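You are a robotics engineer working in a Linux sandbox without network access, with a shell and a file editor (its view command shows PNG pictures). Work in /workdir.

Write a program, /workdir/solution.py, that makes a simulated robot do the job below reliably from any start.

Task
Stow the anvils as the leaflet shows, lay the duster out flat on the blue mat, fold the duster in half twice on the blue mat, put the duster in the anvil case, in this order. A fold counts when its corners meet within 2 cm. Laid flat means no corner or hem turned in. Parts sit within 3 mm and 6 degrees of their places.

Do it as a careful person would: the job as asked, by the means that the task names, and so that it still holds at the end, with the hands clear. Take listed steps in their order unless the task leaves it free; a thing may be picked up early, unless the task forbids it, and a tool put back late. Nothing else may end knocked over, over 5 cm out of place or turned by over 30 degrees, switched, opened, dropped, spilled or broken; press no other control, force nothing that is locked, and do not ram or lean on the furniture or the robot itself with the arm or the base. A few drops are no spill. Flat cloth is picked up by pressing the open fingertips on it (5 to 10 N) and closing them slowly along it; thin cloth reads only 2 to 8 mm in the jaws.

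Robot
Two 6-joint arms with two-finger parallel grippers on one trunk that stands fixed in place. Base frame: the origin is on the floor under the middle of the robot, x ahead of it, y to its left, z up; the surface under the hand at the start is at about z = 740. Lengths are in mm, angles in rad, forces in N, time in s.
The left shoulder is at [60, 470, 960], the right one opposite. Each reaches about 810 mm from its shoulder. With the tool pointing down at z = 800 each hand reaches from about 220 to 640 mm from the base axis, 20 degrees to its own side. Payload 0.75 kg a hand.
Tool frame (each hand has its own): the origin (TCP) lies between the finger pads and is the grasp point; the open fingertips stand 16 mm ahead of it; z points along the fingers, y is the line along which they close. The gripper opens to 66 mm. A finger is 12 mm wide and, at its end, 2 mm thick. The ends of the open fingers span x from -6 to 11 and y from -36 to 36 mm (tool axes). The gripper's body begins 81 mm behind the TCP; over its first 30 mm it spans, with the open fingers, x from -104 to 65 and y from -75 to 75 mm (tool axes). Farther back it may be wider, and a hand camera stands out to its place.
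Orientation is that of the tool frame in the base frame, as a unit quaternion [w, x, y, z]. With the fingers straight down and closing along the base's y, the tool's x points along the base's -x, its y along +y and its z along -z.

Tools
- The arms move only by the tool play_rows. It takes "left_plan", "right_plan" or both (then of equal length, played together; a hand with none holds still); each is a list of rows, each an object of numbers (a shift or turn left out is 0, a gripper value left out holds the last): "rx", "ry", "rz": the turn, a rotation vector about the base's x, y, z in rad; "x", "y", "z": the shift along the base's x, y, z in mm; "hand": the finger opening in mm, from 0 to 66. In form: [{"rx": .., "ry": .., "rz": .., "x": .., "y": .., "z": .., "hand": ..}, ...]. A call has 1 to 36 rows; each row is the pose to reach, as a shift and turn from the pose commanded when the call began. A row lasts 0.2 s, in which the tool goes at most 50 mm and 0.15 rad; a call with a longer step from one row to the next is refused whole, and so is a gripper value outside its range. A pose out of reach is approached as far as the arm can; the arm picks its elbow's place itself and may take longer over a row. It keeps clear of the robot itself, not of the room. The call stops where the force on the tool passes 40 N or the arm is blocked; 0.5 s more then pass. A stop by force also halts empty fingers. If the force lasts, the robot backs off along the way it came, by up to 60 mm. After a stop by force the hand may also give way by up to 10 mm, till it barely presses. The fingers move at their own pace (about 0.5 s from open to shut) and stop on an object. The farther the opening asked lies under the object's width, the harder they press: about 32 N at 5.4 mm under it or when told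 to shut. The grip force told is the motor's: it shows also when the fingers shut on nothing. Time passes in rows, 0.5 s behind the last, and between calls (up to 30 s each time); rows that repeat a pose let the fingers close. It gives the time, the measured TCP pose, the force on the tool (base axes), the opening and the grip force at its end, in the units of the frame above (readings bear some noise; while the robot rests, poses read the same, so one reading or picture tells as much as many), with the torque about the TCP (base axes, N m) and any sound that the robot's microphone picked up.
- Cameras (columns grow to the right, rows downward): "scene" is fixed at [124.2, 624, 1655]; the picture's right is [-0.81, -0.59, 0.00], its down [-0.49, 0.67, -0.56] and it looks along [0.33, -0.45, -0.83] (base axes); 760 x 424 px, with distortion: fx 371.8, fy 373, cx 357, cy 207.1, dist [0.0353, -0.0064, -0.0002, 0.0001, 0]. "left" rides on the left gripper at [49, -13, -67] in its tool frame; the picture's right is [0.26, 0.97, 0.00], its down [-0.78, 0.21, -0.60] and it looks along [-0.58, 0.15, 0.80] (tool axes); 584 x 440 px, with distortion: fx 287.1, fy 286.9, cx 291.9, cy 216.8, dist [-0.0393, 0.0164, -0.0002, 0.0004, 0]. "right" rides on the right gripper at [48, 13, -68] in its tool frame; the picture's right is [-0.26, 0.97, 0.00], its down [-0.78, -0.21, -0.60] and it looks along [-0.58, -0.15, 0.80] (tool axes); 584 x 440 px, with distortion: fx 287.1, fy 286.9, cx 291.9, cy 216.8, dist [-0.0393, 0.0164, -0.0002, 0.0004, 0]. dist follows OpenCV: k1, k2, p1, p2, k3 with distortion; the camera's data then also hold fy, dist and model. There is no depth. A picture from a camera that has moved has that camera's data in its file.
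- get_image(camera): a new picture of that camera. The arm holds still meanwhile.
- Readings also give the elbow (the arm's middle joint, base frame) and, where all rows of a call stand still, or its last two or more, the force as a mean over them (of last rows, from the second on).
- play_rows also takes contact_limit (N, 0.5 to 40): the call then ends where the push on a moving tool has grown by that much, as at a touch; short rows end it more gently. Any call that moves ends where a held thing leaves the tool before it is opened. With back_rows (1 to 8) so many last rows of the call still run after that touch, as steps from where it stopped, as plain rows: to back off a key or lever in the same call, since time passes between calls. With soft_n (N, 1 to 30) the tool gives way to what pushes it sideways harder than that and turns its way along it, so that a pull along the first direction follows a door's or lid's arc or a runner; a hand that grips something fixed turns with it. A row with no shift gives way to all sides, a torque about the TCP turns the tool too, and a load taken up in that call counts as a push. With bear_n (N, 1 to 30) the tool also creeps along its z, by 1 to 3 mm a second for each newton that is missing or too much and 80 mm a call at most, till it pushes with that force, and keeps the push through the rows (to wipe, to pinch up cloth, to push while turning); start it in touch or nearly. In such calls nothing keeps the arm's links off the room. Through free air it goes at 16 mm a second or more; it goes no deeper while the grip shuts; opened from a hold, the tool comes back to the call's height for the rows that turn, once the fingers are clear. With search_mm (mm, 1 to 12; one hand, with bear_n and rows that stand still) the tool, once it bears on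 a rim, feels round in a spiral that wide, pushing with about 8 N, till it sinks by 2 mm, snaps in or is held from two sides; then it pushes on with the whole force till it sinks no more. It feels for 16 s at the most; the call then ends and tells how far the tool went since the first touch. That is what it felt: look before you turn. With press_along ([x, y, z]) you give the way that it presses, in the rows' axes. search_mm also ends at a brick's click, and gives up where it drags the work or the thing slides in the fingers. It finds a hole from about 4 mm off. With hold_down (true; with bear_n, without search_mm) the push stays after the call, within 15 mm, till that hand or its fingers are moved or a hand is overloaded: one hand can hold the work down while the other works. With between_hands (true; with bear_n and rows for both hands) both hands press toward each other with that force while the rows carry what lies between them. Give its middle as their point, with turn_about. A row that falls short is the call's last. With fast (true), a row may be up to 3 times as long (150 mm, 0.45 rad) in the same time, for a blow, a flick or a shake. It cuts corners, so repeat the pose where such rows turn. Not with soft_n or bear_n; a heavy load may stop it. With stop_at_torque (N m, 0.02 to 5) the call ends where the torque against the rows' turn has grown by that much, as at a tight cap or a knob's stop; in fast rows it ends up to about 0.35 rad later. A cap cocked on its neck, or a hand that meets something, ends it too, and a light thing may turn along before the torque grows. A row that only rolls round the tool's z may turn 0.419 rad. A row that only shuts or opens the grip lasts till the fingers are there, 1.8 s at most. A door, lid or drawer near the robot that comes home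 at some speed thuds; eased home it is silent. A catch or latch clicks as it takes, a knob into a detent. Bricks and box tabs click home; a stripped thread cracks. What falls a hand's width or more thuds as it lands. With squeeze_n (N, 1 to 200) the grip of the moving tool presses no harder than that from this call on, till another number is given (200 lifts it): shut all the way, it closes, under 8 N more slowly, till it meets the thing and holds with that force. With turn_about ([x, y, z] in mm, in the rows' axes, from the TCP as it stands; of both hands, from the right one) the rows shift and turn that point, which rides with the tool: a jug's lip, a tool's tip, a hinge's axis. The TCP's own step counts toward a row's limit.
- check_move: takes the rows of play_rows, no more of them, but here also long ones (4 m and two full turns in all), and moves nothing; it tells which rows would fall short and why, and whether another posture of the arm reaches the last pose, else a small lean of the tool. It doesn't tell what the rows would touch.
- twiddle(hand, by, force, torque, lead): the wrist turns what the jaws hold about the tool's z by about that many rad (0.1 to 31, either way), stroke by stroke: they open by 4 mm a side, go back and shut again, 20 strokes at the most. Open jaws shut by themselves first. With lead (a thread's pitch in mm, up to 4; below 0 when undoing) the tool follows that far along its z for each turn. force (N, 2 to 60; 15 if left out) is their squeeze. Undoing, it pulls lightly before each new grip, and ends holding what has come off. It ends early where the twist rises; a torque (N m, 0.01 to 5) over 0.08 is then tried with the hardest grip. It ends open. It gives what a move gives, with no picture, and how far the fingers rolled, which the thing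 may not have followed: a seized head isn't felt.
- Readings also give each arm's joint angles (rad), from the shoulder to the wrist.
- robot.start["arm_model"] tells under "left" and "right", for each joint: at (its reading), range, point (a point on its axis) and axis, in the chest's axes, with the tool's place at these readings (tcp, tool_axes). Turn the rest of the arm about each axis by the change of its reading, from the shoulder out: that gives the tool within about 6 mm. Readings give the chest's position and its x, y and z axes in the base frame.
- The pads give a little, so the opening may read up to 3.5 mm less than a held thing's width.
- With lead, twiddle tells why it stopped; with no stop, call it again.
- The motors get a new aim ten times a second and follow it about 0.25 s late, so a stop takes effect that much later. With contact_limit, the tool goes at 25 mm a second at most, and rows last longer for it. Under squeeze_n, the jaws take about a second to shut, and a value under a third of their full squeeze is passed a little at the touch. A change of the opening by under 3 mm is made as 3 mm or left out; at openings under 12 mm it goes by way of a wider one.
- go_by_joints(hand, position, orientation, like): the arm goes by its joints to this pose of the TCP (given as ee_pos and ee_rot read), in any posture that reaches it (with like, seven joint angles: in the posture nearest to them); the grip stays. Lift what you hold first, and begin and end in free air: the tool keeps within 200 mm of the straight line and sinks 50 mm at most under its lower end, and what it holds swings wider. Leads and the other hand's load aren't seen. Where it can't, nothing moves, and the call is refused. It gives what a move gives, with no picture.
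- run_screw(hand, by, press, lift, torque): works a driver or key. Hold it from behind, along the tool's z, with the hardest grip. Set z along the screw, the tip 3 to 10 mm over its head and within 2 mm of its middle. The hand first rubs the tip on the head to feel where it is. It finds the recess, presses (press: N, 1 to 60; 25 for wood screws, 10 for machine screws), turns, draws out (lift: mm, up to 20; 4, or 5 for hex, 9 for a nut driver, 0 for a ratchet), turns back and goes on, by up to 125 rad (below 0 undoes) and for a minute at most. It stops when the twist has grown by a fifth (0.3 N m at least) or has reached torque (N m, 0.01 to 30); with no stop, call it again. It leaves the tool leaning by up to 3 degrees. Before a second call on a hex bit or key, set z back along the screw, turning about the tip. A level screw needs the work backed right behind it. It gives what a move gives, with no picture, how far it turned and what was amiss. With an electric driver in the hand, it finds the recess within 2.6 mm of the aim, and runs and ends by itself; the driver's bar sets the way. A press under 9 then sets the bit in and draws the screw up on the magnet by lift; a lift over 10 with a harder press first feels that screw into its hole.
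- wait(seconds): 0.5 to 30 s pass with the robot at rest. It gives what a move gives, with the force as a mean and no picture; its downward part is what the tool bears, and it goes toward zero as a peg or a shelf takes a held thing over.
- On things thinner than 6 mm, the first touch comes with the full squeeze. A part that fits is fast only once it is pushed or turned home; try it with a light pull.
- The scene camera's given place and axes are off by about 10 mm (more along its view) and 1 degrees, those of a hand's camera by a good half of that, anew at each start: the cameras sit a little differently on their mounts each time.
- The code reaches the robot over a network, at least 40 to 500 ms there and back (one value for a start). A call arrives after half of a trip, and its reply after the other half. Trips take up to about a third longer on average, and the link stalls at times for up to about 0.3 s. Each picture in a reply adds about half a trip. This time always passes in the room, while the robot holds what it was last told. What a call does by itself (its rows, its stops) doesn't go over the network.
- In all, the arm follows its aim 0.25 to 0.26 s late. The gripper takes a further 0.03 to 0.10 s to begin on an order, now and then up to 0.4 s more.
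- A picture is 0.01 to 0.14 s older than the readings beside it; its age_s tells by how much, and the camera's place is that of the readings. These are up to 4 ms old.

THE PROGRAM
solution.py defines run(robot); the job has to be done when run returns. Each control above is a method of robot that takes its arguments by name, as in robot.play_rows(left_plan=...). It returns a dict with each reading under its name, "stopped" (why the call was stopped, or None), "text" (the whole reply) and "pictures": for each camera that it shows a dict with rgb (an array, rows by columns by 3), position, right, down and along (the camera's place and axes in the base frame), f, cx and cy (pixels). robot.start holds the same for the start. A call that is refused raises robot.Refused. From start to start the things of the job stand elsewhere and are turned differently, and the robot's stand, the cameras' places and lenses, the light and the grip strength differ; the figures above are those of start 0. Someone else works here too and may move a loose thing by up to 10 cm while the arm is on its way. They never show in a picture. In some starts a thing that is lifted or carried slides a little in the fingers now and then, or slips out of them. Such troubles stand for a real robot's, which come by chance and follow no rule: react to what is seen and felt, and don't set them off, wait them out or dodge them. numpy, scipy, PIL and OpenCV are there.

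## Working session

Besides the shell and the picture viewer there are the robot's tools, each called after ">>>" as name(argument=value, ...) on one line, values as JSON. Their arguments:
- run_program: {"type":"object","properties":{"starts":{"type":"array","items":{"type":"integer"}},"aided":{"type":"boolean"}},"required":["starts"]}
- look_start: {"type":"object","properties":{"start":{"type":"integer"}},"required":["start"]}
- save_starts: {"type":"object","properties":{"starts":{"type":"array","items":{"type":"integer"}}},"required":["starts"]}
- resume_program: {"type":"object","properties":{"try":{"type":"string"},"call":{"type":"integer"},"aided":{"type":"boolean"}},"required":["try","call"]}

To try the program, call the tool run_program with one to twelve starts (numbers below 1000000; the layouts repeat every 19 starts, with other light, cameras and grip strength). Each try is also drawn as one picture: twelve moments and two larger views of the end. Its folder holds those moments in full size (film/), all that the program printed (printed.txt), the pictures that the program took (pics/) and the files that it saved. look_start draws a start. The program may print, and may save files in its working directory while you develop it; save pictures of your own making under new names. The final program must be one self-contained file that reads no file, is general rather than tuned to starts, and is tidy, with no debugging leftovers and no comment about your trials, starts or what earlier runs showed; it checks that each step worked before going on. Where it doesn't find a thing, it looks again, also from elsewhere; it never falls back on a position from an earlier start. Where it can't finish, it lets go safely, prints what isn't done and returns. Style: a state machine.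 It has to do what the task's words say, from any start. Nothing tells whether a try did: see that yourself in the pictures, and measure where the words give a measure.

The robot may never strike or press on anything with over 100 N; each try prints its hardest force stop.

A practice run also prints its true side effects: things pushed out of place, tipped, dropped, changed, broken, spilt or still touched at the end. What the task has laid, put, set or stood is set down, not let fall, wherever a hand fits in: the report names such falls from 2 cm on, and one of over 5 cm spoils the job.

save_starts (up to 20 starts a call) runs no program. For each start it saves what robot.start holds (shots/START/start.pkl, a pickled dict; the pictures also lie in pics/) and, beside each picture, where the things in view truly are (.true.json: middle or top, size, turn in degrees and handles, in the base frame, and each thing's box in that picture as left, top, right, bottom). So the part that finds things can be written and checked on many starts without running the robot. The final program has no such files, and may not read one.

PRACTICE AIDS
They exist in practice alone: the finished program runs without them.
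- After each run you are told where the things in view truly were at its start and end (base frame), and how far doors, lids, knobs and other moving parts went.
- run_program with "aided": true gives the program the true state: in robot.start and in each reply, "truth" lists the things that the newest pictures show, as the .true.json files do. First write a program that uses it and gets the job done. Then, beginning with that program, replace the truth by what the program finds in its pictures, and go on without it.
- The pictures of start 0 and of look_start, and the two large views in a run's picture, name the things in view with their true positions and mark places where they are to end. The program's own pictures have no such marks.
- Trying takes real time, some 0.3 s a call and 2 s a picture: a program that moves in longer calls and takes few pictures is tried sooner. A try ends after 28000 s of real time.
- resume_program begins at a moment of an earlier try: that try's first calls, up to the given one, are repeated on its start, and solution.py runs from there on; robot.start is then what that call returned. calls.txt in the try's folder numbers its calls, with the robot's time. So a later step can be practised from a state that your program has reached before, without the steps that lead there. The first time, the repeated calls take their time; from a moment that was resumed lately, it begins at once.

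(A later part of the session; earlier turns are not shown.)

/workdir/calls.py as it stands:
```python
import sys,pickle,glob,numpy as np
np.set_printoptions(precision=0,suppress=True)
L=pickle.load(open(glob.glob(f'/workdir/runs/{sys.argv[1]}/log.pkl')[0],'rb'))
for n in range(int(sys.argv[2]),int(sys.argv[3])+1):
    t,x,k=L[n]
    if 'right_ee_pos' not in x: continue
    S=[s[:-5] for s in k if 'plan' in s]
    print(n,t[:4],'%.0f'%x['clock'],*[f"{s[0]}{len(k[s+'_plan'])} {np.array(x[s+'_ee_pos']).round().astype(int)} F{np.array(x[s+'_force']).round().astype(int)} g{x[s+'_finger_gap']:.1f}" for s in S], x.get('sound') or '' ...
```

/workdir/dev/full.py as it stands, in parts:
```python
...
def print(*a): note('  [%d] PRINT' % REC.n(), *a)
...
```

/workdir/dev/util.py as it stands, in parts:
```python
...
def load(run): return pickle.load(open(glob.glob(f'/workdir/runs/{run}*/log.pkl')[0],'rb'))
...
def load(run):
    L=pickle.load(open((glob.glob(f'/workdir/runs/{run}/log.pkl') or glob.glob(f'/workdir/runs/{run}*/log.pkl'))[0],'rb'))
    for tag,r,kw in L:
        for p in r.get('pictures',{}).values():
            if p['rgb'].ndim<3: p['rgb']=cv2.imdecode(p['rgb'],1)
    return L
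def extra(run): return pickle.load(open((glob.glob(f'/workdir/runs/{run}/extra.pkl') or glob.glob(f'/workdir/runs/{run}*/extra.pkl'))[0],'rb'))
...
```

```bash
cd /workdir; cat src/50_anvilwork.py src/55_tow.py src/25_outline.py
```

```text
# ---------------------------------------------------------------- stowing the anvils


class AnvilStates:
    """The states that stow the anvils, with the left hand. Each returns the next state."""

    # Where the hand looks for anvils, in the case's frame; the first three cover their usual places.
    LOOKOUTS = (
        (-235, -40), (-235, 110), (-145, 190), (-200, -170), (-110, 0), (-240, 250),
        (-60, 200), (-90, -170), (-250, 30), (-160, 290),
    )  # fmt: skip
    # How far above the underside of each head the fingertips take hold; the vee is held by its cheeks.
    GRIP_HEIGHT = {"flat": 4.5, "vee": 13.5, "ball": 4.0, "spot": 4.0}
    CARRY_HEIGHT = BLOCK_TOP + 62
    STEEPEST_TILT = 56 * DEG

    def __init__(self, rig, then):
        self.rig, self.then = rig, then
        self.arm, self.places = rig.arms["left"], rig.calibration
        self.loose = self.places.empty_holes
        self.sightings = {}
        self.held = None
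        self.lookouts = []
        self.plan_search()

    # Looking.

    def plan_search(self, around=None):
        """List places to look from, with whether to look for a fallen anvil too."""
        points = [to_base(self.places.case, (x, y, 940.0)) for x, y in self.LOOKOUTS]
        first = [(point, False) for point in points[:3]]
        if around is not None:
            above = np.array([np.clip(around[0] - 45, 275, 520), around[1] + 10, 915.0])
            points.sort(key=lambda point: length(point - above))
            first = [(above, True)]
        self.lookouts = first + [(point, True) for point in points]

    def busy_spots(self, view):
        """Points on bench, mat and felt near which a view shows short edges."""
        spans = np.arange(-264, 90, 1.5), np.arange(-260, 330, 1.5), [0.0]
        grid = to_base(self.places.case, np.dstack(np.meshgrid(*spans)))
        grid[..., 2] = self.places.surface(grid)
        heads, height = grid + UP * 28, view.place[2] - BENCH - 30
        pixels = view.project(heads)
        shown = view.shows(pixels) & (length(heads - view.place) < 1.45 * height + 40)
        edged = shown & (length(sample(view.grain(1.5 * view.focal[0] / height), pixels)) > 0.35)
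        busy = shown & (ndimage.uniform_filter(1.0 * edged, 33) > 0.03) & (grid[..., 2] < BLOCK_TOP)
        return list(grid[4::16, ::16][busy[4::16, ::16]])

    def sight(self, fallen, also_at=()):
        """Note the loose anvils that the hand's camera shows now."""
        view = self.rig.look(self.arm)
        spots = self.busy_spots(view) + list(also_at)
        for name, anvil in seek(view, self.loose, spots, self.loose[:1] * fallen).items():
            if anvil.score > (0.26 if anvil.lean < 0.1 else 0.2):
                self.sightings[name] = anvil

    def look_at_held(self):
        """The held anvil as it sits in the fingers now, which may have let it slide."""
        view = self.rig.look(self.arm)
        anvil = expected = self.held.carried(ORIGIN, view.tool)
        ray, axle = unit(anvil.middle - view.place), view.tool[1][:, 1]
        for depths, pitches, reach, step in (
            (np.arange(-6, 11, 2), np.arange(-16, 17, 4), 9, 0.9),
            (np.arange(-2, 2.1, 1), np.arange(-3, 3.1, 1.5), 2, 0.3),
        ):
            tries = (anvil.changed(ray * by, axle * pitch * DEG) for by in depths for pitch in pitches)
            anvil = max(
                (each.matched(view, reach, step, held=True) for each in tries),
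                key=lambda each: each.score - 0.25 * length(each.axes[:, 2] - expected.axes[:, 2]),
            )
        if anvil.score > 0.14:
            self.held = anvil.carried(view.tool, ORIGIN)

    # Planning.

    def seat(self, name):
        """An anvil as the leaflet shows it in the case."""
        hole = to_base(self.places.case, (HOLE_X, HOLE_Y[name], BLOCK_TOP))
        return Anvil(name, hole, turn(UP * self.places.case[2]))

    def posture_at_hole(self, name):
        """The tool's yaw and the least tilt with which it reaches an anvil's hole."""
        above = self.seat(name).place + UP * 40
        yaw = self.places.case[2] if name == "vee" else self.arm.bearing(above)
        tilts = np.arange(8, 40) * DEG
        spares = [self.arm.spare(above, tool_axes(yaw, tilt)) for tilt in tilts]
        return yaw, np.interp(14, spares, tilts)

    def distance_to_things(self, points):
        """How far points are from the case and from the anvils other than the one in turn."""
        own = to_own(self.places.case, points)
        distances = [box_distance(own, *box) for box in CASE_BOXES]
        others = [self.sightings[name] for name in self.loose[1:] if name in self.sightings]
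        for anvil in others + [self.seat(name) for name in HOLE_Y if name not in self.loose]:
            own = (points - anvil.place) @ anvil.axes
            beyond = own[:, 2] - np.clip(own[:, 2], -SHANK, anvil.shape.points[:, 2].max())
            distances.append(np.hypot(np.maximum(length(own[:, :2]) - anvil.shape.radius, 0), beyond))
        return np.min(distances, axis=0)

    def room(self, pose, gap):
        """How much room the hand has at a pose; below 0 if it can't be there."""
        joints = self.arm.solve(*pose)
        if not Arm.at_ease(joints) or self.arm.solve(pose[0] + UP * 100, pose[1], joints) is None:
            return -1.0
        points, radii = self.arm.body(joints, gap)
        to_platform = (box_distance(points, *PLATFORM) - radii).min()
        return min(to_platform / 2 - 4, (self.distance_to_things(points) - radii).min() - 3)

    def grasp_pose(self, anvil, axes):
        """The tool's pose with the middle of its pads on the anvil's head."""
        if anvil.lean > 0.1:
            ground = self.places.surface(anvil.middle)
            tip = anvil.middle + 6 * axes[:, 2]
            tip[2] = max(tip[2], ground + 7)
        else:
            tip = anvil.place + at_height(6 * axes[:, 2], self.GRIP_HEIGHT[anvil.name])
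        return tip - axes @ TIP, axes

    def plan_grasp(self, anvil):
        """The tool's axes and opening that leave most room and suit what comes next."""
        wanted, tilt = self.posture_at_hole(anvil.name)
        yaws, tilts = np.arange(-110, 70, 10) * DEG, [tilt]
        if anvil.lean > 0.1:
            tilt = max(self.STEEPEST_TILT - anvil.lean - 4 * DEG, -38 * DEG)
            tilts = [tilt, 0.0, 20 * DEG]
            if anvil.lean < 3:
                wanted = heading(anvil.axes[:, 2])
                yaws = [wanted, wanted + np.pi]
        elif anvil.name == "vee":
            yaws = heading(anvil.axes[:, 0]) + np.array([0, np.pi])
        options = []
        for yaw, lean, margin in product(yaws, tilts, (22, 12)):
            axes, gap = tool_axes(yaw, lean), 2 * anvil.shape.radius + margin
            room = self.room(self.grasp_pose(anvil, axes), gap)
            if room > 0:
                unwanted = 5 * abs(wrap(yaw - wanted)) + 50 * abs(lean - tilt)
                options.append((min(room, 18) + 0.55 * margin - unwanted, axes, gap))
        if not options:
            raise GiveUp(f"the hand has no room to take the {anvil.name} anvil")
        return max(options, key=lambda option: option[0])[1:]

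    def plan_set_down(self, lean):
        """The tool's pose that sets the held anvil down with this lean, where there is room."""
        own = self.held.axes[:, 2]
        tilt = wrap(np.arctan2(-own[0], -own[2]) - lean)
        options = []
        for x, y, swing in product(range(-180, -29, 50), range(-200, 251, 50), (-0.6, 0.0, 0.6)):
            point = to_base(self.places.case, (x, y, 0.0))
            point[2] = self.places.surface(point)
            yaw = self.arm.bearing(point) + swing + np.pi / 2 * (lean < 0)
            axes = tool_axes(yaw, tilt)
            anvil = self.held.carried(ORIGIN, (np.zeros(3), axes))
            place = Anvil.resting(anvil.name, point, anvil.lean).place - anvil.place
            space = self.distance_to_things(point[None] + UP * 20)[0] - 45
            spare = 60 if lean == 0 else 470 - self.arm.distance(point)
            room = min(self.room((place, axes), OPEN), space, spare, 25)
            options.append((room - 0.02 * abs(self.arm.distance(point) - 430), (place, axes)))
        room, pose = max(options, key=lambda option: option[0])
        if room < 0:
            raise GiveUp("there is no room to set the anvil down")
        return pose

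    # Moving.

    def lift(self):
        """Raise the held anvil till it is clear of the other things."""
        place, axes = self.arm.pose(self.arm.goal)
        height = self.CARRY_HEIGHT - self.held.carried(ORIGIN, (place, axes)).place[2]
        self.rig.line({self.arm: (place + UP * height, axes)}, step=14)
        if self.arm.gap < 12:
            raise Hitch("the anvil has left the fingers")

    def release(self, margin):
        self.rig.grip([self.arm], [min(self.arm.gap + margin, OPEN)] * 2)
        self.held = None
        self.rig.rise([self.arm], 64, step=14)

    def set_down(self):
        """Set the held anvil down on a free place, as nearly upright as this grip allows."""
        arm, rig = self.arm, self.rig
        self.lift()
        self.look_at_held()
        own = self.held.axes[:, 2]
        needed = np.arctan2(-own[0], -own[2])
        lean = 0.0 if -0.7 < needed < self.STEEPEST_TILT else np.sign(needed) * np.pi / 2
        place, axes = self.plan_set_down(lean)
        rig.go({arm: arm.solve(place + UP * 100, axes)})
        rig.line({arm: (place + UP * 10, axes)}, step=14)
        rig.line({arm: (place - UP, axes)}, step=3)
        where = self.held.carried(ORIGIN, arm.pose()).middle
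        self.release(20)
        self.plan_search(where)

    def let_go(self):
        """Free the hand after a hitch; returns the state to go on with."""
        if self.held is not None and self.arm.gap > 12:
            self.set_down()
        else:
            self.held = None
            self.plan_search(self.arm.tip())
            self.rig.rise([self.arm], max(875 - self.arm.tip()[2], 5))
        return self.find_anvil

    # The states.

    def find_anvil(self):
        if not self.loose:
            return self.check_case
        first_round = len(self.loose) == len(HOLE_Y)
        while self.loose[0] not in self.sightings or (
            first_round and self.lookouts and not self.lookouts[0][1]
        ):
            if not self.lookouts:
                raise GiveUp(f"the {self.loose[0]} anvil is nowhere to be seen")
            point, fallen = self.lookouts.pop(0)
            self.rig.reach({self.arm: (point, tool_axes(-0.26, -0.2))}, OPEN)
            self.sight(fallen)
        return self.pick_anvil

    def pick_anvil(self):
        arm, rig, name = self.arm, self.rig, self.loose[0]
        known = self.sightings.pop(name)
        axes, gap = self.plan_grasp(known)
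        place, _ = self.grasp_pose(known, axes)
        rig.go({arm: arm.solve(place + UP * 100, axes)}, OPEN)
        rig.line({arm: (place + UP * 40, axes)})
        self.sight(known.lean > 0.1, [at_height(known.place, self.places.surface(known.place))])
        anvil = self.sightings.get(name)
        if anvil is None or not anvil.agrees_with(known):
            rig.rise([arm], 60)
            return self.find_anvil
        del self.sightings[name]
        rig.line({arm: self.grasp_pose(anvil, axes)}, gap, step=10)
        view = rig.look(arm)
        anvil = anvil.matched(view, 8, 0.5)
        if anvil.score < 0.15:
            raise Hitch(f"the {name} anvil is not between the fingers")
        rig.grip([arm], [0, 0])
        self.held = anvil.carried(view.tool, ORIGIN).centred()
        width = 2 * (VEE_HALF if name == "vee" and anvil.lean < 0.1 else anvil.shape.radius)
        if not -4 < arm.gap - width < 1.5:
            self.release(gap - arm.gap)
            raise Hitch(f"the {name} anvil sits badly in the fingers")
        return self.insert_anvil if anvil.lean < 0.1 else self.right_anvil

    def right_anvil(self):
        self.set_down()
        return self.find_anvil

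    def insert_anvil(self):
        arm, rig, name = self.arm, self.rig, self.loose[0]
        posture = tool_axes(*self.posture_at_hole(name))

        def over_hole(height):
            axes = turn(np.cross(posture @ self.held.axes[:, 2], UP)) @ posture
            return {arm: (self.seat(name).place + UP * height - axes @ self.held.place, axes)}

        def height():
            return self.held.carried(ORIGIN, arm.pose()).place[2] - BLOCK_TOP

        self.lift()
        rig.line(over_hole(self.CARRY_HEIGHT - BLOCK_TOP), step=25)
        rig.line(over_hole(SHANK + 13), step=10)
        self.look_at_held()
        rig.line(over_hole(SHANK + 5), step=4)
        rig.line(over_hole(SHANK - 9), step=3)
        if height() > SHANK - 4.5:
            with suppress(Hitch):  # the search always ends with a stop
                rig.play({arm: [arm.goal] * 3}, bear_n=5, search_mm=5, press_along=[0, 0, -1])
            arm.lose_aim()
            if height() > SHANK - 4.5:
                raise Hitch(f"the {name} anvil doesn't enter its hole")
        rig.line(over_hole(0.0), step=4)
        self.release(10)
        self.loose.remove(name)
        return self.check_anvil if self.loose else self.check_case

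    def check_anvil(self):
        return self.check_seats(list(HOLE_Y)[: list(HOLE_Y).index(self.loose[0])][-1:])

    def check_case(self):
        return self.check_seats(HOLE_Y)

    def check_seats(self, names):
        """Look whether these anvils sit home; one that doesn't is loose again."""
        view = self.rig.look(self.arm)
        self.plan_search()
        for name in names:
            for back in (None, 45, 25):
                if back is not None:
                    point = self.seat(name).place + (-back, 10, 75)
                    self.rig.reach({self.arm: (point, tool_axes(-0.26))}, OPEN)
                    view = self.rig.look(self.arm)
                seat = self.seat(name)
                anvil = seat.refined(view)
                twist = abs(wrap(heading(anvil.axes[:, 0]) - self.places.case[2], np.pi))
                if anvil.score > 0.22 and length(anvil.place - seat.place) < 2.5 and twist < 5 * DEG:
                    break
            else:
                self.loose.insert(0, name)
                self.plan_search(seat.place)
                if anvil.score > 0.22:
                    self.sightings[name] = anvil
                break
        return self.find_anvil if self.loose else self.then


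# ---------------------------------------------------------------- the duster


def square_depth(points, half):
    """How far complex points lie inside a square about the origin."""
    return half - np.maximum(abs(points.real), abs(points.imag))


class Towing:
    """Plans strokes of a pressed fingertip that tow the open duster to a place on the mat.

    Points are complex numbers in the mat's frame; a pose is the cloth's middle and its turn.
    """

    # A towed cloth swings round like a trailer; this is its radius of gyration under friction.
    GYRATION = 108.0
    STEP, MOST_STEPS, MOST_STROKES, BEAM = 10.0, 24, 5, 80
    NORMALS = np.repeat(1j ** np.arange(4), 5)
    HEMS = NORMALS * (1 + 1j * np.tile(np.linspace(-1, 1, 5), 4)) * CLOTH / 2
    CORNERS = HEMS[::5]

    def __init__(self, places, goal):
        self.mat = places.mat
        self.arms = list(places.arms.values())
        self.shoulders = self.number([arm.shoulder for arm in self.arms])
        self.goal = self.number(goal) + self.CORNERS * np.exp(-1j * self.mat[2])
        moves = np.array([
            (1j**side * (1 + 1j * share) * (CLOTH / 2 - inset), np.exp(1j * angle * DEG))
            for side, share, inset, angle in product(
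                range(4), (-1, -0.6, -0.3, 0, 0.3, 0.6), (9, 20), range(0, 360, 6)
            )
            if inset > 10 or share == -1
        ])  # fmt: skip
        ahead = ((self.CORNERS - moves[:, :1]) / moves[:, 1:]).real.max(axis=1)
        self.spots, self.ways = moves[ahead < 55].T[..., None]
        # Towed by a hem instead of a corner, the cloth is sheared; it rucks along one diagonal.
        off_corner = abs(self.spots - self.CORNERS).min(axis=1, keepdims=True) / 45
        self.shear = np.minimum(off_corner, abs(self.spots.real + self.spots.imag) / 113) ** 4

    def number(self, points):
        return to_own(self.mat, points) @ [1, 1j, 0]

    def point(self, number):
        return to_base(self.mat, (number.real, number.imag, MAT_TOP))

    def miss(self, middle, spin):
        """How far the farthest corner is from its goal."""
        return abs(middle + spin * self.CORNERS - self.goal).max(axis=-1, keepdims=True)

    def risk(self, before, after, tip, way):
        """How likely a step from one pose to another is to ruck the cloth."""
        old, new = (middle + spin * self.HEMS for middle, spin in (before, after))
        normals = after[1] * self.NORMALS
        # What lies ahead of the fingertip is pushed, and may roll under.
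        pushed = np.maximum(((new - tip) / way).real.max(axis=1) - 26, 0) / 20
        # A leading hem climbs the mat's edge only at a slant, and catches on the mat's corners.
        climbs = (square_depth(old, MAT_HALF) < 0) & (square_depth(new, MAT_HALF) >= 0)
        leads = ((new - old) / normals).real > 0
        slant = abs(np.where(abs(new.real) > abs(new.imag), normals.imag, normals.real))
        caught = climbs * leads * np.maximum(0.45 - slant, 0) / 0.05
        posts = self.CORNERS * 2 * MAT_HALF / CLOTH
        covered = [square_depth((posts - middle) / spin, CLOTH / 2) for middle, spin in (before, after)]
        swept = np.maximum(np.diff(np.clip(covered, -18, 4), axis=0)[0], 0) + (abs(covered[1]) < 12)
        astray = np.maximum(np.maximum(new.imag, -new.real - 20) - MAT_HALF, 0).max(axis=1) / 3
        askew = np.maximum(abs(np.angle(after[1][:, 0])) - 0.6, 0) / 0.03
        return (askew**2 + pushed**2 + (caught**2).sum(axis=1) + 0.5 * swept.sum(axis=1) + astray**2)[:, None]

    def strokes(self, middle, spin, cost, move):
        """Tow from poses by moves; yields after each step who goes on, their poses and costs."""
        spot, way = self.spots[move], spin * self.ways[move]
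        tip = middle + spin * spot
        able = (abs(tip - self.shoulders) < 700) & (square_depth(tip, MAT_HALF) > 5.5)
        cost = cost + 3 + 2 * (square_depth(spot, CLOTH / 2) < 10)
        index = np.arange(len(move))
        for _ in range(self.MOST_STEPS):
            # A hand that leans out to reach far can only be drawn back.
            reach = np.maximum(abs(tip - self.shoulders), 590)
            tip = tip + self.STEP * way
            able = able & (abs(tip - self.shoulders) < reach) & (cost < 300)
            index, able, middle, spin, cost, spot, way, tip = (
                each[able.any(axis=1)] for each in (index, able, middle, spin, cost, spot, way, tip)
            )
            lever = (np.conj(spin * spot) * way).imag
            before = middle, spin
            spin = spin * np.exp(1j * self.STEP * lever / (abs(spot) ** 2 + self.GYRATION**2))
            middle = tip - spin * spot
            cost = cost + 0.1 + self.shear[move[index]] + self.risk(before, (middle, spin), tip, way)
            arm = np.where(able, abs(tip - self.shoulders), np.inf).argmin(axis=1)
            yield index, middle, spin, cost, np.c_[arm, tip]

    def first_stroke(self, place, outline):
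        """The arm, start and end of the first of the strokes that lead to the goal most safely."""
        middle = np.full((1, 1), self.number(place))
        spin = np.full((1, 1), np.exp(1j * (place[2] - self.mat[2])))
        starts = (middle + spin * self.spots)[:, 0]
        move = np.flatnonzero([outline.depth(self.point(start)) > 5 for start in starts])
        pose, cost, first, options = 0 * move, np.zeros((1, 1)), None, []
        for _ in range(self.MOST_STROKES):
            steps = self.strokes(middle[pose], spin[pose], cost[pose], move)
            index, middle, spin, cost, ends = map(np.concatenate, zip(*steps))
            if not len(index):
                break
            first = np.c_[ends, starts[move[index]]] if first is None else first[pose[index]]
            miss = np.maximum(self.miss(middle, spin) - 5, 0)
            options.append(((cost + miss).min(), first[(cost + miss).argmin()]))
            order = np.argsort((cost + 0.12 * miss)[:, 0])
            cells = np.round(np.c_[middle / 25, np.angle(spin) / 0.1])[order]
            best = order[np.sort(np.unique(cells.view(float), axis=0, return_index=True)[1])[: self.BEAM]]
            pose, move = np.reshape(np.meshgrid(best, np.arange(len(self.spots))), (2, -1))
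        if not options:
            return None
        arm, end, start = min(options, key=lambda option: option[0])[1]
        self.cost = min(o[0] for o in options)
        return self.arms[int(arm.real)], self.point(start), self.point(end)


class Outline:
    """The duster's outline on a level surface, pieced together from views on a 1 mm grid."""

    def __init__(self, mat, z):
        spans = np.arange(BENCH_FRONT - 6, 290), np.arange(BENCH_RIGHT, 480), [z]
        self.grid = to_base(mat, np.dstack(np.meshgrid(*spans)))
        self.cloth = np.zeros(self.grid.shape[:2], bool)
        self.range = np.full(self.cloth.shape, np.inf)
        self.points, self.hidden, self.area = np.zeros((0, 3)), np.zeros(0, bool), 0.0

    def add(self, view):
        """Take from a view the cells that no view has shown from about as near."""
        pixels = view.project(self.grid)
        distance = length(self.grid - view.place)
        fresh = view.shows(pixels) & (distance < 0.7 * self.range)
        yellow = sample(ndimage.binary_opening(view.has(YELLOW)).astype(np.float32), pixels)
        self.cloth[fresh], self.range[fresh] = yellow[fresh] > 0.5, distance[fresh]
        mask = cv2.morphologyEx(self.cloth.astype(np.uint8), cv2.MORPH_CLOSE, np.ones((3, 3)))
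        loops = cv2.findContours(mask, cv2.RETR_EXTERNAL, cv2.CHAIN_APPROX_NONE)[0]
        if loops:
            loop = max(loops, key=cv2.contourArea)
            cells = loop[:, 0, 1], loop[:, 0, 0]
            self.points, self.area = self.grid[cells], cv2.contourArea(loop)
            self.ranges = ndimage.minimum_filter(self.range, 5)[cells]
            self.hidden = ndimage.maximum_filter(np.isinf(self.range), 5)[cells]
        return self

    def middle(self):
        return (self.points.min(axis=0) + self.points.max(axis=0)) / 2

    def yaw(self):
        return wrap(cv2.minAreaRect(np.float32(self.points[:, :2]))[2] * DEG, np.pi / 2)

    def depth(self, point):
        """How far a point lies inside the outline."""
        return cv2.pointPolygonTest(np.float32(self.points[::3, :2]), point[:2].tolist(), True)

    def corner(self, way):
        """The corner that lies farthest along a way, with what the picture's blur takes off it."""
        out = self.points @ way
        tip = out > out.max() - 1.5
        if self.hidden[tip].any():
            raise Hitch("a corner of the duster is hidden")
        return self.points[tip].mean(axis=0) + way * (1.0 + self.ranges[tip].mean() / 250)

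    def corners(self):
        """The far left, near left, near right and far right corner."""
        angles = self.yaw() + np.arange(45, 360, 90) * DEG
        return np.array([self.corner(toward(angle)) for angle in angles])

    def edge(self, point, way):
        """Where the line through a point leaves the outline along a way."""
        offsets = self.points[~self.hidden] - point
        on_line = abs(offsets @ np.cross(way, UP)) < 8
        if not on_line.any():
            raise Hitch("an edge of the duster is hidden")
        return point + way * (offsets[on_line] @ way).max()
```

```bash
cd /workdir; cat dev/full.py mk.sh x.sh tr.sh tf.sh; cat tmp/p.py; cat dev/res.py
```

```text
# dev harness: logs truth around each state; never feeds it to the job
def print(*a): note('  [%d] PRINT' % REC.n(), *a)
def mine(p): return to_base(JOB.rig.calibration.mat, np.array(p, float) - [*REC.things['blue mat']['top'][:2], 0])
def tcorners(): return mine(REC.things['duster']['own_corners'])
def wrap_state(cls, name):
    f = getattr(cls, name)
    def g(self, *a, **k):
        n0 = REC.n()
        if name.startswith('check_') and cls is DusterStates:
            c = JOB.rig.calibration
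            REC.extra['%s@%d' % (name, n0)] = dict(state=c.state.copy(), spread=c.spread.copy(), mounts=dict(c.mounts), holes=list(c.empty_holes), white=dict(JOB.rig.white), middle=self.middle.copy(), name=name,
                arms={s: dict(aim=x.aim, goal=x.goal.copy(), way=x.way.copy(), aim_known=x.aim_known) for s, x in c.arms.items()})
        r = f(self, *a, **k); out = []
        if name.startswith('check_') and cls is DusterStates:
            C = self.outline.corners(); out = [length(C - np.roll(C, 1, 0)).round(), length(C[:2] - C[2:]).round(), '%.1f' % (self.outline.area / 1000), self.middle[:2].round(), '%.0f' % (self.outline.yaw() / DEG)]
            if 'duster' in REC.things:
                T = tcorners(); REC.extra['truth:%s@%d' % (name, n0)] = (C, T)
                if name == 'check_flat': out = [*out[1:], 't%.0f' % (REC.things['duster']['top_z'] - 744)]
                elif name == 'check_first_fold': out = [out[2], 'D-A', (T[0] - T[3])[:2].round(), 'C-B', (T[1] - T[2])[:2].round()]
                else: out = [*out[2:], 'DCB-A', *(T[:3] - T[3])[:, :2].round(), 't%.0f' % (REC.things['duster']['top_z'] - 744), 'MAX %.0f' % cdist(T, T).max()]
        if out or name in VERBOSE: note('%d' % n0, name.replace('check_', ''), *out, '' if out else getattr(r, '__name__', ''))
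        if name == STOP and r != getattr(self, 'tow_duster', 0) and r != getattr(self, 'smooth_duster', 0): return None
        return r
    g.__name__ = name; setattr(cls, name, g)
VERBOSE = ('right_anvil', 'let_go', 'check_case', 'smooth_duster', 'lift_corners')
V = globals().get('V', {}); STOP = globals().get('STOP'); SKIP = globals().get('SKIP')
for cls in (AnvilStates, DusterStates):
    for name in list(vars(cls)):
        if name.startswith('check_') and name not in ('check_hold', 'check_seats') or name in VERBOSE: wrap_state(cls, name)
_held = AnvilStates.look_at_held
def _held2(self):
    b = self.held; _held(self); a = self.held; t = REC.things.get(a.name + ' anvil'); c = REC.things.get('anvil case')
    if t:
        w = a.carried(ORIGIN, self.arm.pose()); p = to_base(self.places.case, to_own([*c['centre'][:2], (c['yaw'] + 90) * DEG], t['centre']))
        e = w.place + w.axes[:, 2] * (t['size'][2] / 2 - 24) - p
        if a is b or abs(e).max() > 2.5 or abs(w.lean / DEG - t['tilt']) > 2.5 or t['tilt'] > 2: note('  [%d] held' % REC.n(), a.name, 'kept' if a is b else '', 'change', a.middle - b.middle, 'err', e, 'lean %.0f' % (w.lean / DEG), t['tilt'])
AnvilStates.look_at_held = _held2
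def probe(self, tag):
    if self.stage.__name__ == 'check_flat' or list(self.holds) == [self.right]: return
    REC.get_image(camera='scene'); T = tcorners(); P = [a.tip() for a in self.holds]
    if len(P) < 2:
        if self.left in self.holds: REC.get_image(camera='left'); note('  ' + tag, '%.1f' % self.left.gap, 'max %.0f' % cdist(T, T).max())
        return
    n = level(np.cross(P[0] - P[1], UP)); M = T - 2 * np.outer((T - P[0]) @ n, n); one = self.stage.__name__ == 'check_flat'
    gaps = ['%s%.1f' % (a.side[0], a.gap) for a in self.holds]
    if one: return
    if tag == 'hangs': REC.get_image(camera='left'); REC.get_image(camera='right')
    if tag == 'pinched': self.g0 = gaps
    else: note('  hangs', *self.g0, '>', *gaps, *((T[i] - T[j]).round() for i, j in ((3, 2), (0, 1))))
_hold = DusterStates.check_hold
def _hold2(self):
    _hold(self)
    if globals().get('PROBE'): probe(self, 'pinched' if min(a.tip()[2] for a in self.holds) < 770 else 'hangs')
DusterStates.check_hold = _hold2
_stroke = DusterStates.stroke
def _stroke2(self, arm, a, b, **k):
    note('  stroke', arm.side[0], to_own(self.place(), a)[:2].round(), '%.0f@%.0f' % (length(b - a), heading(b - a) / DEG), 'c%.0f' % getattr(self.towing, 'cost', 0)); _stroke(self, arm, a, b, **k)
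DusterStates.stroke = _stroke2
Job.MOST_VISITS, Job.MOST_HITCHES = 14, 2
def main(robot):
    global JOB
    R = globals().get('RESUMES')
    if R:
        now = np.r_[robot.start['left_joint angles'], robot.start['right_joint angles'], robot.start['clock'] / 1000]
        key = min(R, key=lambda k: length(R[k]['joints'] - now)); R = R[key]; note(key, V)
        JOB = Job(type('X', (), {'start': R['start']})); JOB.robot = JOB.rig.robot = robot; rig = JOB.rig; c = rig.calibration
        c.state[:] = R['state']; c.spread = R['spread']; c.mounts = R['mounts']; c.empty_holes = R['holes']; rig.white = R['white']; rig.wait(0.5)
        for s, d in R['arms'].items():
            for k, v in d.items(): setattr(rig.arms[s], k, v)
        robot.keep(R['start']); robot.things.update(R['things']); robot.extra['start'] = R['start']
        def again():
            JOB.turn_to_duster(); d = JOB.duster; d.middle = R['middle']; d.stage = getattr(d, R['name']); return d.stage
        JOB.get_bearings = again
    else:
        JOB = Job(robot)
        K = {0: [484, -240], 1: [490, -375], 2: [557, -354], 3: [546, -207], 4: [493, -366], 5: [427, -396], 6: [524, -404], 7: [468, -336], 8: [537, -457], 9: [445, -344], 10: [520, -275], 11: [440, -310], 12: [481, -409], 13: [540, -427], 14: [553, -424], 15: [437, -294], 16: [484, -308], 17: [494, -379], 18: [464, -344]}
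        lay = min(K, key=lambda k: length(np.array(REC.things['duster']['centre'][:2]) - K[k])) if 'duster' in REC.things else -1
        own = {}
        for ks, v in globals().get('VS', {}).items():
            if lay in ks: own.update(v)
        if globals().get('VR'): own.update(VR[int(robot.start['pictures']['scene']['rgb'].sum()) % len(VR)])
        V.update(own); note('layout', lay, *['%s=%s' % kv for kv in own.items()])
        if SKIP: AnvilStates.find_anvil = lambda self: self.then
    JOB.run()
_grip = Rig.grip
def _grip2(self, arms, gaps, **k):
    film = V.get('film') and gaps[-1] == 0 and list(arms) == [self.arms['left']]
    if film: REC.get_image(camera='left'); self.look(self.arms['right'])
    _grip(self, arms, gaps, **k)
    if gaps[-1] == 0 and JOB.duster and min(a.gap for a in arms) < 0.8: note('  EMPTY', REC.n(), *[a.side for a in arms if a.gap < 0.8])
Rig.grip = _grip2
#!/bin/bash
cd /workdir; cat src/*.py dev/rec.py "$@" > solution.py
#!/bin/bash
# x.sh "V dict args" [STOP]
cd /workdir; echo "PROBE=1; V=dict($1); STOP='check_$2'" > tmp/p.py; ./mk.sh tmp/resume.py tmp/p.py dev/full.py
#!/bin/bash
for d in $([[ $1 == */ ]] && echo runs/$1 || echo runs/$1*); do echo "== $d"; tail -n +${2:-1} $d/trace.txt | awk '/^Traceback/{t=1} t&&/^  /{if(/^  File/)l=$0; next} /^Traceback/{next} /^  stroke/{printf "%s -> ", substr($0,10); next} {if(t&&l){print l; l=""} print}' | sed 's/, /,/g; s/\. \+/ /g; s/\.\]/]/g; s/\[ \+/[/g; s/  \+/ /g' | cut -c1-${3:-150}; done
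#!/bin/bash
# trace without the towing lines (only the last flat check)
for d in runs/$1*; do ./tr.sh ${d#runs/}/ ${2:-1} 200 | awk '/^==/{next} / flat \[/{f=$0; sub(/.*-> /,"",f); n++; next} {if(f){print "x" n, f; f=""}; print} END{if(f)print "x" n, f}' | sed 's/ slid.*//; s/PRINT //; s/_fold//; s/DCB-A//' | cut -c1-${3:-130}; done
SKIP=1; PROBE=1; V=dict()
VR=[dict(deep=38),dict(tilts=(38,41,22),deep=46,wide=58)]
import sys,base64,zlib; sys.path.insert(0,'/workdir/dev')
from util import *
# res.py state run...   : resume data for the last visit of a state in each run, keyed by clock
out={}
for run in sys.argv[2:]:
  for d in sorted(glob.glob(f'/workdir/runs/{run}' if 'start' in run else f'/workdir/runs/{run}*')):
    d=d.split('/')[-1]; L=load(d); X=extra(d)
    for name in sys.argv[1].split(','):
        keys=[k for k in X if isinstance(k,str) and k.startswith('check_'+name)]
        for k in (keys if '@' in name or name=='flat' else keys[-1:]):
            r=dict(X[k]); st=dict(X.get('start') or L[0][1]); st.pop('pictures',None); r['start']=st
            n=int(k.split('@')[1]); m=n
            while 'clock' not in L[m][1]: m-=1
            T={}
            for t,rr,kk in L[:n+1]:
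                for o in rr.get('truth') or []: T[o['name']]=o
            r['things']=T; r['joints']=np.r_[L[m][1]['left_joint angles'],L[m][1]['right_joint angles'],L[m][1]['clock']/1000]
            out[d,n]=r; print(d,k,end='; ')
open('/workdir/tmp/resume.py','w').write('\nimport base64, zlib\nRESUMES = pickle.loads(zlib.decompress(base64.b64decode(%r)))\n'%base64.b64encode(zlib.compress(pickle.dumps(out))))
```

```bash
cd /workdir; ./tf.sh 051_start22; ./tf.sh 051_start25; ./tf.sh 051_start12; ./tf.sh 051_start5; ./tf.sh 051_start3; ls runs/051_start22/pics | tail -22; cat show.py | head -30
```

```text
layout 3 deep=38
x5 50 flat [399 395] 76.3 [426 68] -1 t0 
66 first 37.8 D-A [-2 -10] C-B [-1 0] 
 hangs r3.4 l6.5 > r3.4 l2.9 [-17 17 2] [-18 5 -2]
90 second 19.5 [451 43] -5  [-2 -10] [6 -5] [-1 -5] t22 MAX 10 
 pinched 3.8 max 13
 hangs 3.6 max 23
105 stowed 15.4 [426 387] 8  [28 3] [-54 -15] [-66 -9] t53 MAX 100 
layout 6 tilts=(38,41,22) deep=46 wide=58
x5 54 flat [400 390] 75.2 [431 -87] 0 t8 
73 first 30.4 D-A [-32 -3] C-B [93 -212] 
 EMPTY 85 left
 EMPTY 88 left
 [88] Hitch in fold_twice: the fingers hold no cloth
88 let_go check_first
91 first 30.2 D-A [-33 -3] C-B [52 -218] 
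 EMPTY 103 left
 EMPTY 106 left
 [106] Hitch in fold_twice: the fingers hold no cloth
106 let_go check_first
109 first 29.6 D-A [-37 -4] C-B [51 -218] 
 EMPTY 122 left
 EMPTY 125 left
 [125] Hitch in fold_twice: the fingers hold no cloth
 [125] Stopped: the fingers hold no cloth.
layout 12 deep=38
x5 48 flat [399 396] 76.4 [428 -105] -7 t0 
l [122 122] 30@89 c7 -> [57] CLOSE {'left case': 8}
x6 58 flat [400 388] 74.7 [432 -89] 0 t10 
r [115 -119] 37@-46 c7 -> 63 smooth_duster check_flat
x8 77 flat [397 396] 76.2 [436 -84] -0 t0 
96 first 38.0 D-A [-13 8] C-B [-11 -9] 
 EMPTY 103 right
 hangs r2.2 l3.2 > r2.1 l3.0 [-13 -15 1] [-57 55 -21]
 [122] CLOSE {'left case': 3}
124 second 17.7 [467 -27] -3  [-1 31] [35 27] [9 50] t52 MAX 51 
 pinched 6.7 max 51
 hangs 6.1 max 103
141 stowed 21.9 [486 167] -1  [1 20] [155 -34] [127 -62] t53 MAX 163 
layout 5 deep=38
x7 69 flat [400 391] 75.9 [428 -95] 0 t3 
87 first 37.8 D-A [-3 -7] C-B [-2 -1] 
 hangs r3.0 l9.1 > r3.0 l9.0 [-18 19 1] [-45 8 1]
 [107] CLOSE {'left case': 8}
109 second 20.5 [445 -21] 0  [-3 -3] [9 -13] [0 -18] t16 MAX 18 
 pinched 8.5 max 18
 hangs 7.7 max 127
124 stowed 25.7 [492 145] 28  [-3 -0] [79 -106] [69 -100] t49 MAX 137 
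layout 3 tilts=(38,41,22) deep=46 wide=58
x6 65 flat [401 392] 75.9 [424 73] -0 t3 
83 first 38.0 D-A [-4 -8] C-B [-3 0] 
 hangs r2.4 l8.4 > r2.4 l8.0 [-21 20 2] [-39 13 -1]
107 second 20.6 [448 44] -1  [-2 1] [13 -14] [-0 -17] t24 MAX 22 
 pinched 8.8 max 25
 hangs 8.8 max 132
125 stowed 26.1 [493 350] -13  [-7 -7] [83 -103] [71 -94] t45 MAX 134 
layout 12 deep=38
x3 31 flat [399 396] 76.5 [420 -115] -5 t0 
l [121 122] 40@73 c4 -> [41] CLOSE {'left case': 10}
x4 42 flat [402 392] 76.0 [437 -93] -0 t3 
59 first 37.9 D-A [-8 -8] C-B [-6 -7] 
 hangs r3.0 l3.4 > r3.0 l3.4 [-18 -9 1] [-58 -5 2]
 [82] CLOSE {'left case': 2}
84 second 19.8 [460 -20] -7  [5 -15] [13 1] [1 10] t35 MAX 25 
 pinched 3.4 max 21
 hangs 3.4 max 24
100 stowed 19.9 [493 202] -2  [2 -16] [15 -17] [3 2] t44 MAX 23 
layout 14 tilts=(38,41,22) deep=46 wide=58
x5 52 flat [401 390] 75.8 [429 -91] -1 t4 
70 first 38.0 D-A [-4 -9] C-B [-2 -0] 
 hangs r2.8 l8.7 > r2.8 l8.7 [-20 19 0] [-33 8 1]
93 second 20.4 [450 -19] -1  [-1 -7] [10 -12] [0 -16] t20 MAX 16 
 pinched 6.2 max 20
 hangs 4.7 max 30
111 stowed 21.5 [490 185] 4  [-3 -10] [11 -28] [4 -23] t30 MAX 30 
layout 16 deep=38
x6 63 flat [400 392] 75.9 [438 -59] -0 t5 
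81 first 38.1 D-A [-4 -8] C-B [-2 -5] 
 hangs r3.3 l3.0 > r3.3 l3.0 [-32 -7 -3] [-32 -3 -4]
104 second 19.7 [456 13] -6  [-3 -3] [9 21] [2 16] t29 MAX 27 
 pinched 4.0 max 18
 hangs 3.3 max 14
121 stowed 20.4 [489 287] -1  [-1 -12] [9 -1] [3 2] t27 MAX 15 
108_scene.json
108_scene.png
109_left.json
109_left.png
110_right.json
110_right.png
117_left.json
117_left.png
120_left.json
120_left.png
123_scene.json
123_scene.png
124_left.json
124_left.png
126_scene.json
126_scene.png
127_left.json
127_left.png
132_left.json
132_left.png
134_left.json
134_left.png
import sys; sys.path.insert(0,'/workdir/dev')
from util import *
# show.py scale cols run[:from[:to[:cam]]] ...
ims=[];lab=[]
for a in sys.argv[3:]:
    a=a.split(':'); L=load(a[0])
    if len(a)>1 and ',' in a[1]: sel=[int(x) for x in a[1].split(',') if x]
    else: sel=range(int(a[1]) if len(a)>1 else 1,min(len(L),int(a[2])+1 if len(a)>2 else 9999))
    for n in sel:
        for c,p in L[n][1].get('pictures',{}).items():
            if len(a)>3 and c!=a[3]: continue
            im=p['rgb']
            if c=='scene':
                X=np.array([450,0,800])-p['position']; u=p['cx']+p['f']*(X@p['right'])/(X@p['along']); v=p['cy']+p['f']*(X@p['down'])/(X@p['along']); s=p['f']/(X@p['along'])*1.6
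                im=cv2.warpAffine(im,np.array([[s,0,u-292*s],[0,s,v-220*s]]),(584,440),flags=cv2.WARP_INVERSE_MAP|cv2.INTER_CUBIC)
            ims.append(im); lab.append(f"{a[0].split('start')[-1]}:{n}{c[0]}")
sheet(ims,'/workdir/tmp/a.png',int(sys.argv[2]),lab,float(sys.argv[1]))
```

```bash
cd /workdir; python calls.py 051_start22 90 110 | cut -c1-170; python show.py 0.7 4 051_start22:90:110
```

```text
90 play 183 r6 [514 -18 831] F[ 3  1 -5] g40.5 l6 [514  87 834] F[ 3 -3 -7] g40.3 
91 play 186 r15 [ 332 -292 1046] F[8 4 2] g65.9 
92 play 190 l17 [370  38 951] F[ 11 -15   2] g65.9 
94 play 193 l8 [460 105 821] F[ 2 -2  4] g50.0 
96 play 195 l8 [458 105 761] F[-8  8  7] g50.2 
97 play 198 l10 [466  87 765] F[-7  8  9] g3.8 
100 play 204 l28 [407 344 805] F[ 9 -2 -5] g3.6 
103 play 207 l11 [415 441 776] F[-2 -1  4] g3.4 
104 play 209 l4 [410 452 776] F[ 9  1 -5] g32.1 
105 play 211 l7 [410 452 865] F[ 0  1 -6] g32.1 
106 play 213 l7 [338 402 946] F[ 9 -2 -3] g65.9 
108 play 215 l6 [332 323 947] F[-3  3 -1] g65.9 
110 play 217 l6 [ 327  299 1045] F[ 0  0 -5] g65.9 r6 [ 331 -293 1046] F[ 1  1 -1] g65.9 
```

View /workdir/tmp/a.png

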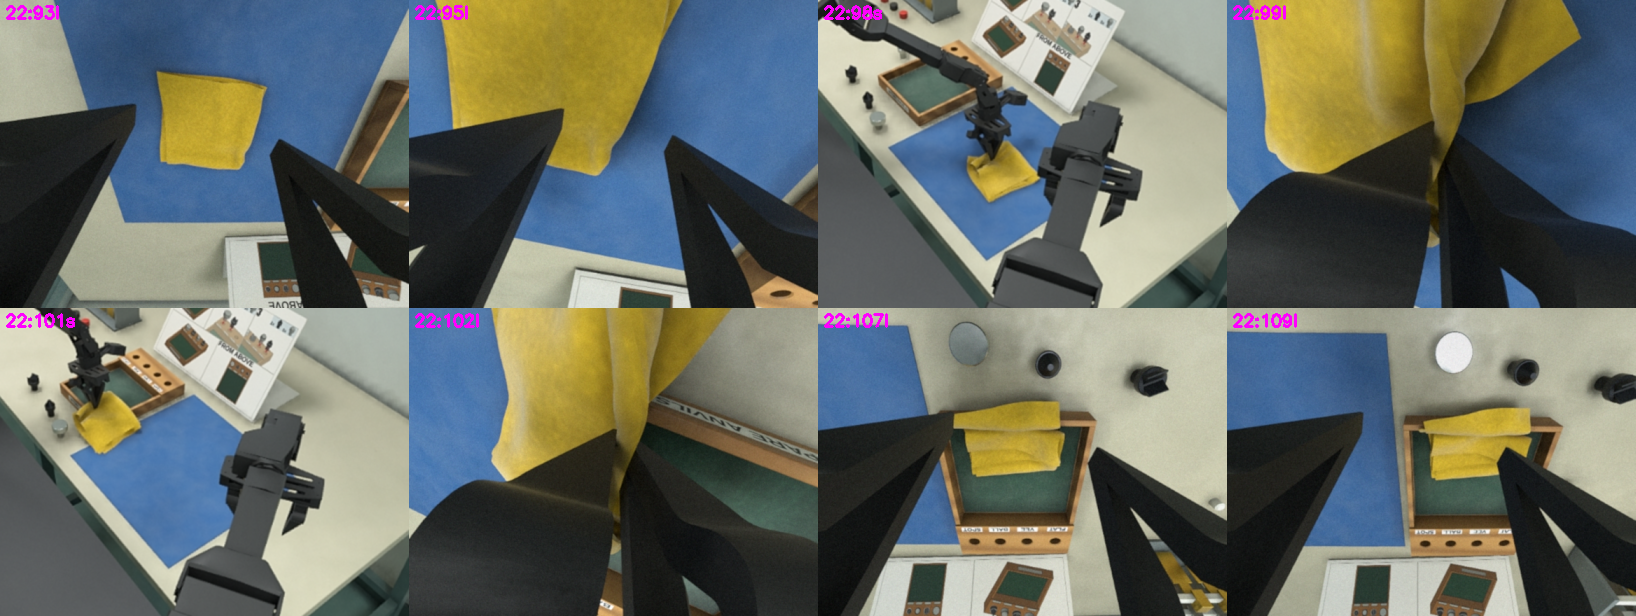

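```bash
cd /workdir; cat > tmp/q.py <<'E'
import sys; sys.path.insert(0,'/workdir/dev')
from util import *
for d in sorted(glob.glob('/workdir/runs/051*')):
    d=d.split('/')[-1]
    X=extra(d); L=load(d)
    T={}
    for t,rr,kk in L:
        for o in rr.get('truth') or []: T.setdefault(o['name'],o)
    ks=[k for k in X if isinstance(k,str) and k.startswith('check_')]
    print(d, T['anvil case']['centre'][:2], T['anvil case']['yaw'], [X[k]['state'][-6:].round(2).tolist()[3:] for k in (ks[0],ks[-1])])
E
python tmp/q.py; sed -n 130,288p src/30_arm.py
```

```text
            sign = self.axles[0, 2]
            seed = [sign * swing, 0.4, 1.5, 0.0, 1.1, -sign * roll]
        joints = np.array(seed, float)
        for _ in range(40):
            here, now, pivots, axles = self.true_chain(joints)
            miss = np.r_[place - here, 250 * turn_of(axes @ now.T)]
            if length(miss) < 0.03:
                return joints
            slopes = np.c_[np.cross(axles, here - pivots), 250 * axles]
            step = np.linalg.solve(slopes @ slopes.T + 20 * np.eye(6), slopes @ miss)
            joints += step * min(1.0, 0.35 / abs(step).max())
            joints = np.clip(joints, self.limits[:, 0] + 0.03, self.limits[:, 1] - 0.03)
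        return None

    @staticmethod
    def at_ease(joints):
        """Whether a posture keeps clear of the stretched elbow and the straight wrist."""
        return joints is not None and joints[2] > 0.55 and joints[4] > 0.25 and abs(joints[3]) < 2.2

    def gravity(self, joints, support=0.0):
        """The torque on each joint, in N m, of the arm's weight and a support under the tips."""
        place, axes, pivots, axles = self.chain(joints)
        centres = np.array(
            [pivots[1], 0.3 * pivots[1] + 0.7 * pivots[2], pivots[2:4].mean(axis=0),
             pivots[3:5].mean(axis=0), pivots[4:6].mean(axis=0), place - axes @ [12, 0, 105]]
        )  # fmt: skip
        pull = -9.81e-3 * np.array([0.0, 0.8, 0.33, 0.41, 0.12, 0.6])
        levers = np.array([pull[j:] @ (centres[j:] - pivots[j]) for j in range(6)])
        levers += 1e-3 * support * (place + axes @ TIP - pivots)
        return (np.cross(levers, UP) * axles).sum(axis=1)

    def command(self, joints):
        """Make these readings the goal; the pose to command leads it by sag and friction."""
        self.way = np.clip(self.way + (joints - self.goal) / 0.001, -1, 1)
        self.goal = joints
        load = self.gravity(joints, self.press)
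        lead = (self.DRAG + self.DRAG_BY_LOAD * abs(load)) * self.way - self.SAG * load
        return self.chain(joints + lead)[:2]


class Calibration:
    """Learns the arms' errors and the places of mat and case from the edges in each picture."""

    def __init__(self, start):
        size = len(Arm.SPREAD)
        self.state = np.zeros(2 * size + 6)
        self.part = {"left": slice(0, size), "right": slice(size, 2 * size)}
        self.part.update(mat=slice(2 * size, 2 * size + 3), case=slice(2 * size + 3, None))
        self.spread = np.diag(np.r_[Arm.SPREAD, Arm.SPREAD, np.ones(6)] ** 2)
        self.arms = {side: Arm(side, start, self.state[self.part[side]]) for side in SIDES}
        self.mat = self.state[self.part["mat"]]
        self.case = self.state[self.part["case"]]
        self.empty_holes = list(HOLE_Y)
        self.mounts = {}

    def set_place(self, name, place):
        """Begin anew with a rough place of the mat or the case."""
        part = self.part[name]
        self.state[part] = place
        self.spread[part, :] = self.spread[:, part] = 0
        self.spread[part, part] = np.diag([20.0, 20.0, 0.06]) ** 2

    def mat_depth(self, points):
        """How far points lie inside the mat's edge."""
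        return MAT_HALF - abs(to_own(self.mat, points)[..., :2]).max(axis=-1)

    def surface(self, points):
        """The height of the bench, the mat or the case under points."""
        x, y, _ = np.moveaxis(to_own(self.case, points), -1, 0)
        in_case = (abs(x) < CASE_BACK) & (abs(y) < CASE_HALF)
        areas = [in_case & (x > BLOCK_FRONT), in_case, self.mat_depth(points) > 0]
        return np.select(areas, [BLOCK_TOP, FELT_TOP, MAT_TOP], BENCH)

    def fit_mount(self, side, view):
        """Find how the camera sits on its gripper, from the open fingers in its picture."""
        arm = self.arms[side]
        tcp, axes = arm.chain(arm.joints)[:2]
        told = view.place, view.axes
        place = view.place = axes.T @ (view.place - tcp)
        axes = view.axes = axes.T @ view.axes
        prior = np.diag(np.r_[[5.0] * 3, [0.007] * 3] ** -2.0)
        edges = finger_edges(arm.gap)
        for reach, spread in ((60, 20), (25, 6), (10, 2), (4, 0.8), (3, 0.5)):
            found, pixels, normals = view.find(edges, reach)
            for _ in range(5):
                misses, _, slopes = view.misses(edges.points[found], pixels, normals)
                weighted = slopes.T * weights(misses, spread)
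                off = np.r_[view.place - place, turn_of(view.axes @ axes.T)]
                step = np.linalg.solve(weighted @ slopes + prior, weighted @ misses - prior @ off)
                view.place, view.axes = view.place + step[:3], turn(step[3:]) @ view.axes
        share = (abs(misses) < 0.7).sum() / len(found)
        if side not in self.mounts or share > self.mounts[side][2]:
            self.mounts[side] = (view.place, view.axes, share)
        view.place, view.axes = told

    def set_camera(self, side, view, slack=np.zeros(6)):
        """Give a view its camera's and its tool's true pose."""
        offset, mount, _ = self.mounts[side]
        place, axes = self.arms[side].pose()
        view.place = place + axes @ offset + slack[:3]
        axes = turn(slack[3:]) @ axes
        view.axes = axes @ mount
        view.tool = (view.place - axes @ offset, axes)

    def landmarks(self, view):
        """The edges of mat and case in the base frame, by the name of the thing."""
        for name, place in (("mat", self.mat), ("case", self.case)):
            eye = to_own(place, view.place)
            edges = mat_edges(eye) if name == "mat" else case_edges(eye, self.empty_holes)
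            own = edges.points
            edges.points, edges.ways = to_base(place, own), to_base((0, 0, place[2]), edges.ways)
            yield name, own, edges

    def update(self, side, view):
        """Fit the state to a picture, coarse to fine; returns how many edge points match."""
        arm, size = self.arms[side], len(self.state)
        self.set_camera(side, view)
        view.fingers |= finger_mask(view, arm.gap)
        before = np.r_[self.state, np.zeros(6)]
        spread = np.diag(np.r_[np.zeros(size), [0.5] * 3, [0.0015] * 3] ** 2)
        spread[:size, :size] = self.spread
        spread[self.part[side], self.part[side]] += np.diag(0.01 * Arm.SPREAD) ** 2
        prior = np.linalg.inv(spread)
        slack = np.zeros(6)
        for reach, blur in ((50, 14), (25, 5), (8, 2), (4, 0.8), (3, 0.6)):
            matches = []
            for name, own, edges in self.landmarks(view):
                found, pixels, normals = view.find(edges, reach)
                matches.append((self.part[name], own[found], pixels, normals))
            for _ in range(4):
                rows, misses = [], []
                by_errors = arm.error_slopes(view.place)
                for part, own, pixels, normals in matches:
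                    place = self.state[part]
                    points = to_base(place, own)
                    miss, by_point, by_camera = view.misses(points, pixels, normals)
                    row = np.zeros((len(miss), size))
                    row[:, self.part[side]] = by_camera @ by_errors
                    swing = np.cross(points - at_height(place, 0), by_point)[:, 2]
                    row[:, part] = np.c_[by_point[:, :2], swing]
                    rows.append(np.c_[row, by_camera])
                    misses.append(miss)
                rows, misses = np.vstack(rows), np.concatenate(misses)
                weighted = rows.T * weights(misses, blur)
                sureness = weighted @ rows + prior
                off = np.r_[self.state, slack] - before
                step = np.linalg.solve(sureness, weighted @ misses - prior @ off)
                self.state += step[:size]
                slack += step[size:]
                self.set_camera(side, view, slack)
        matched = int((abs(misses) < 1.0).sum())
        if matched >= 25:
            self.spread = np.linalg.inv(sureness)[:size, :size]
        else:
            self.state[:] = before[:size]
            self.set_camera(side, view)
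        return matched

Traceback (most recent call last):
  File "/workdir/tmp/q.py", line 10, in <module>
    print(d, T['anvil case']['centre'][:2], T['anvil case']['yaw'], [X[k]['state'][-6:].round(2).tolist()[3:] for k in (ks[0],ks[-1])])
             ~~~~~~~~~~~~~~~^^^^^^^^^^
KeyError: 'centre'
```

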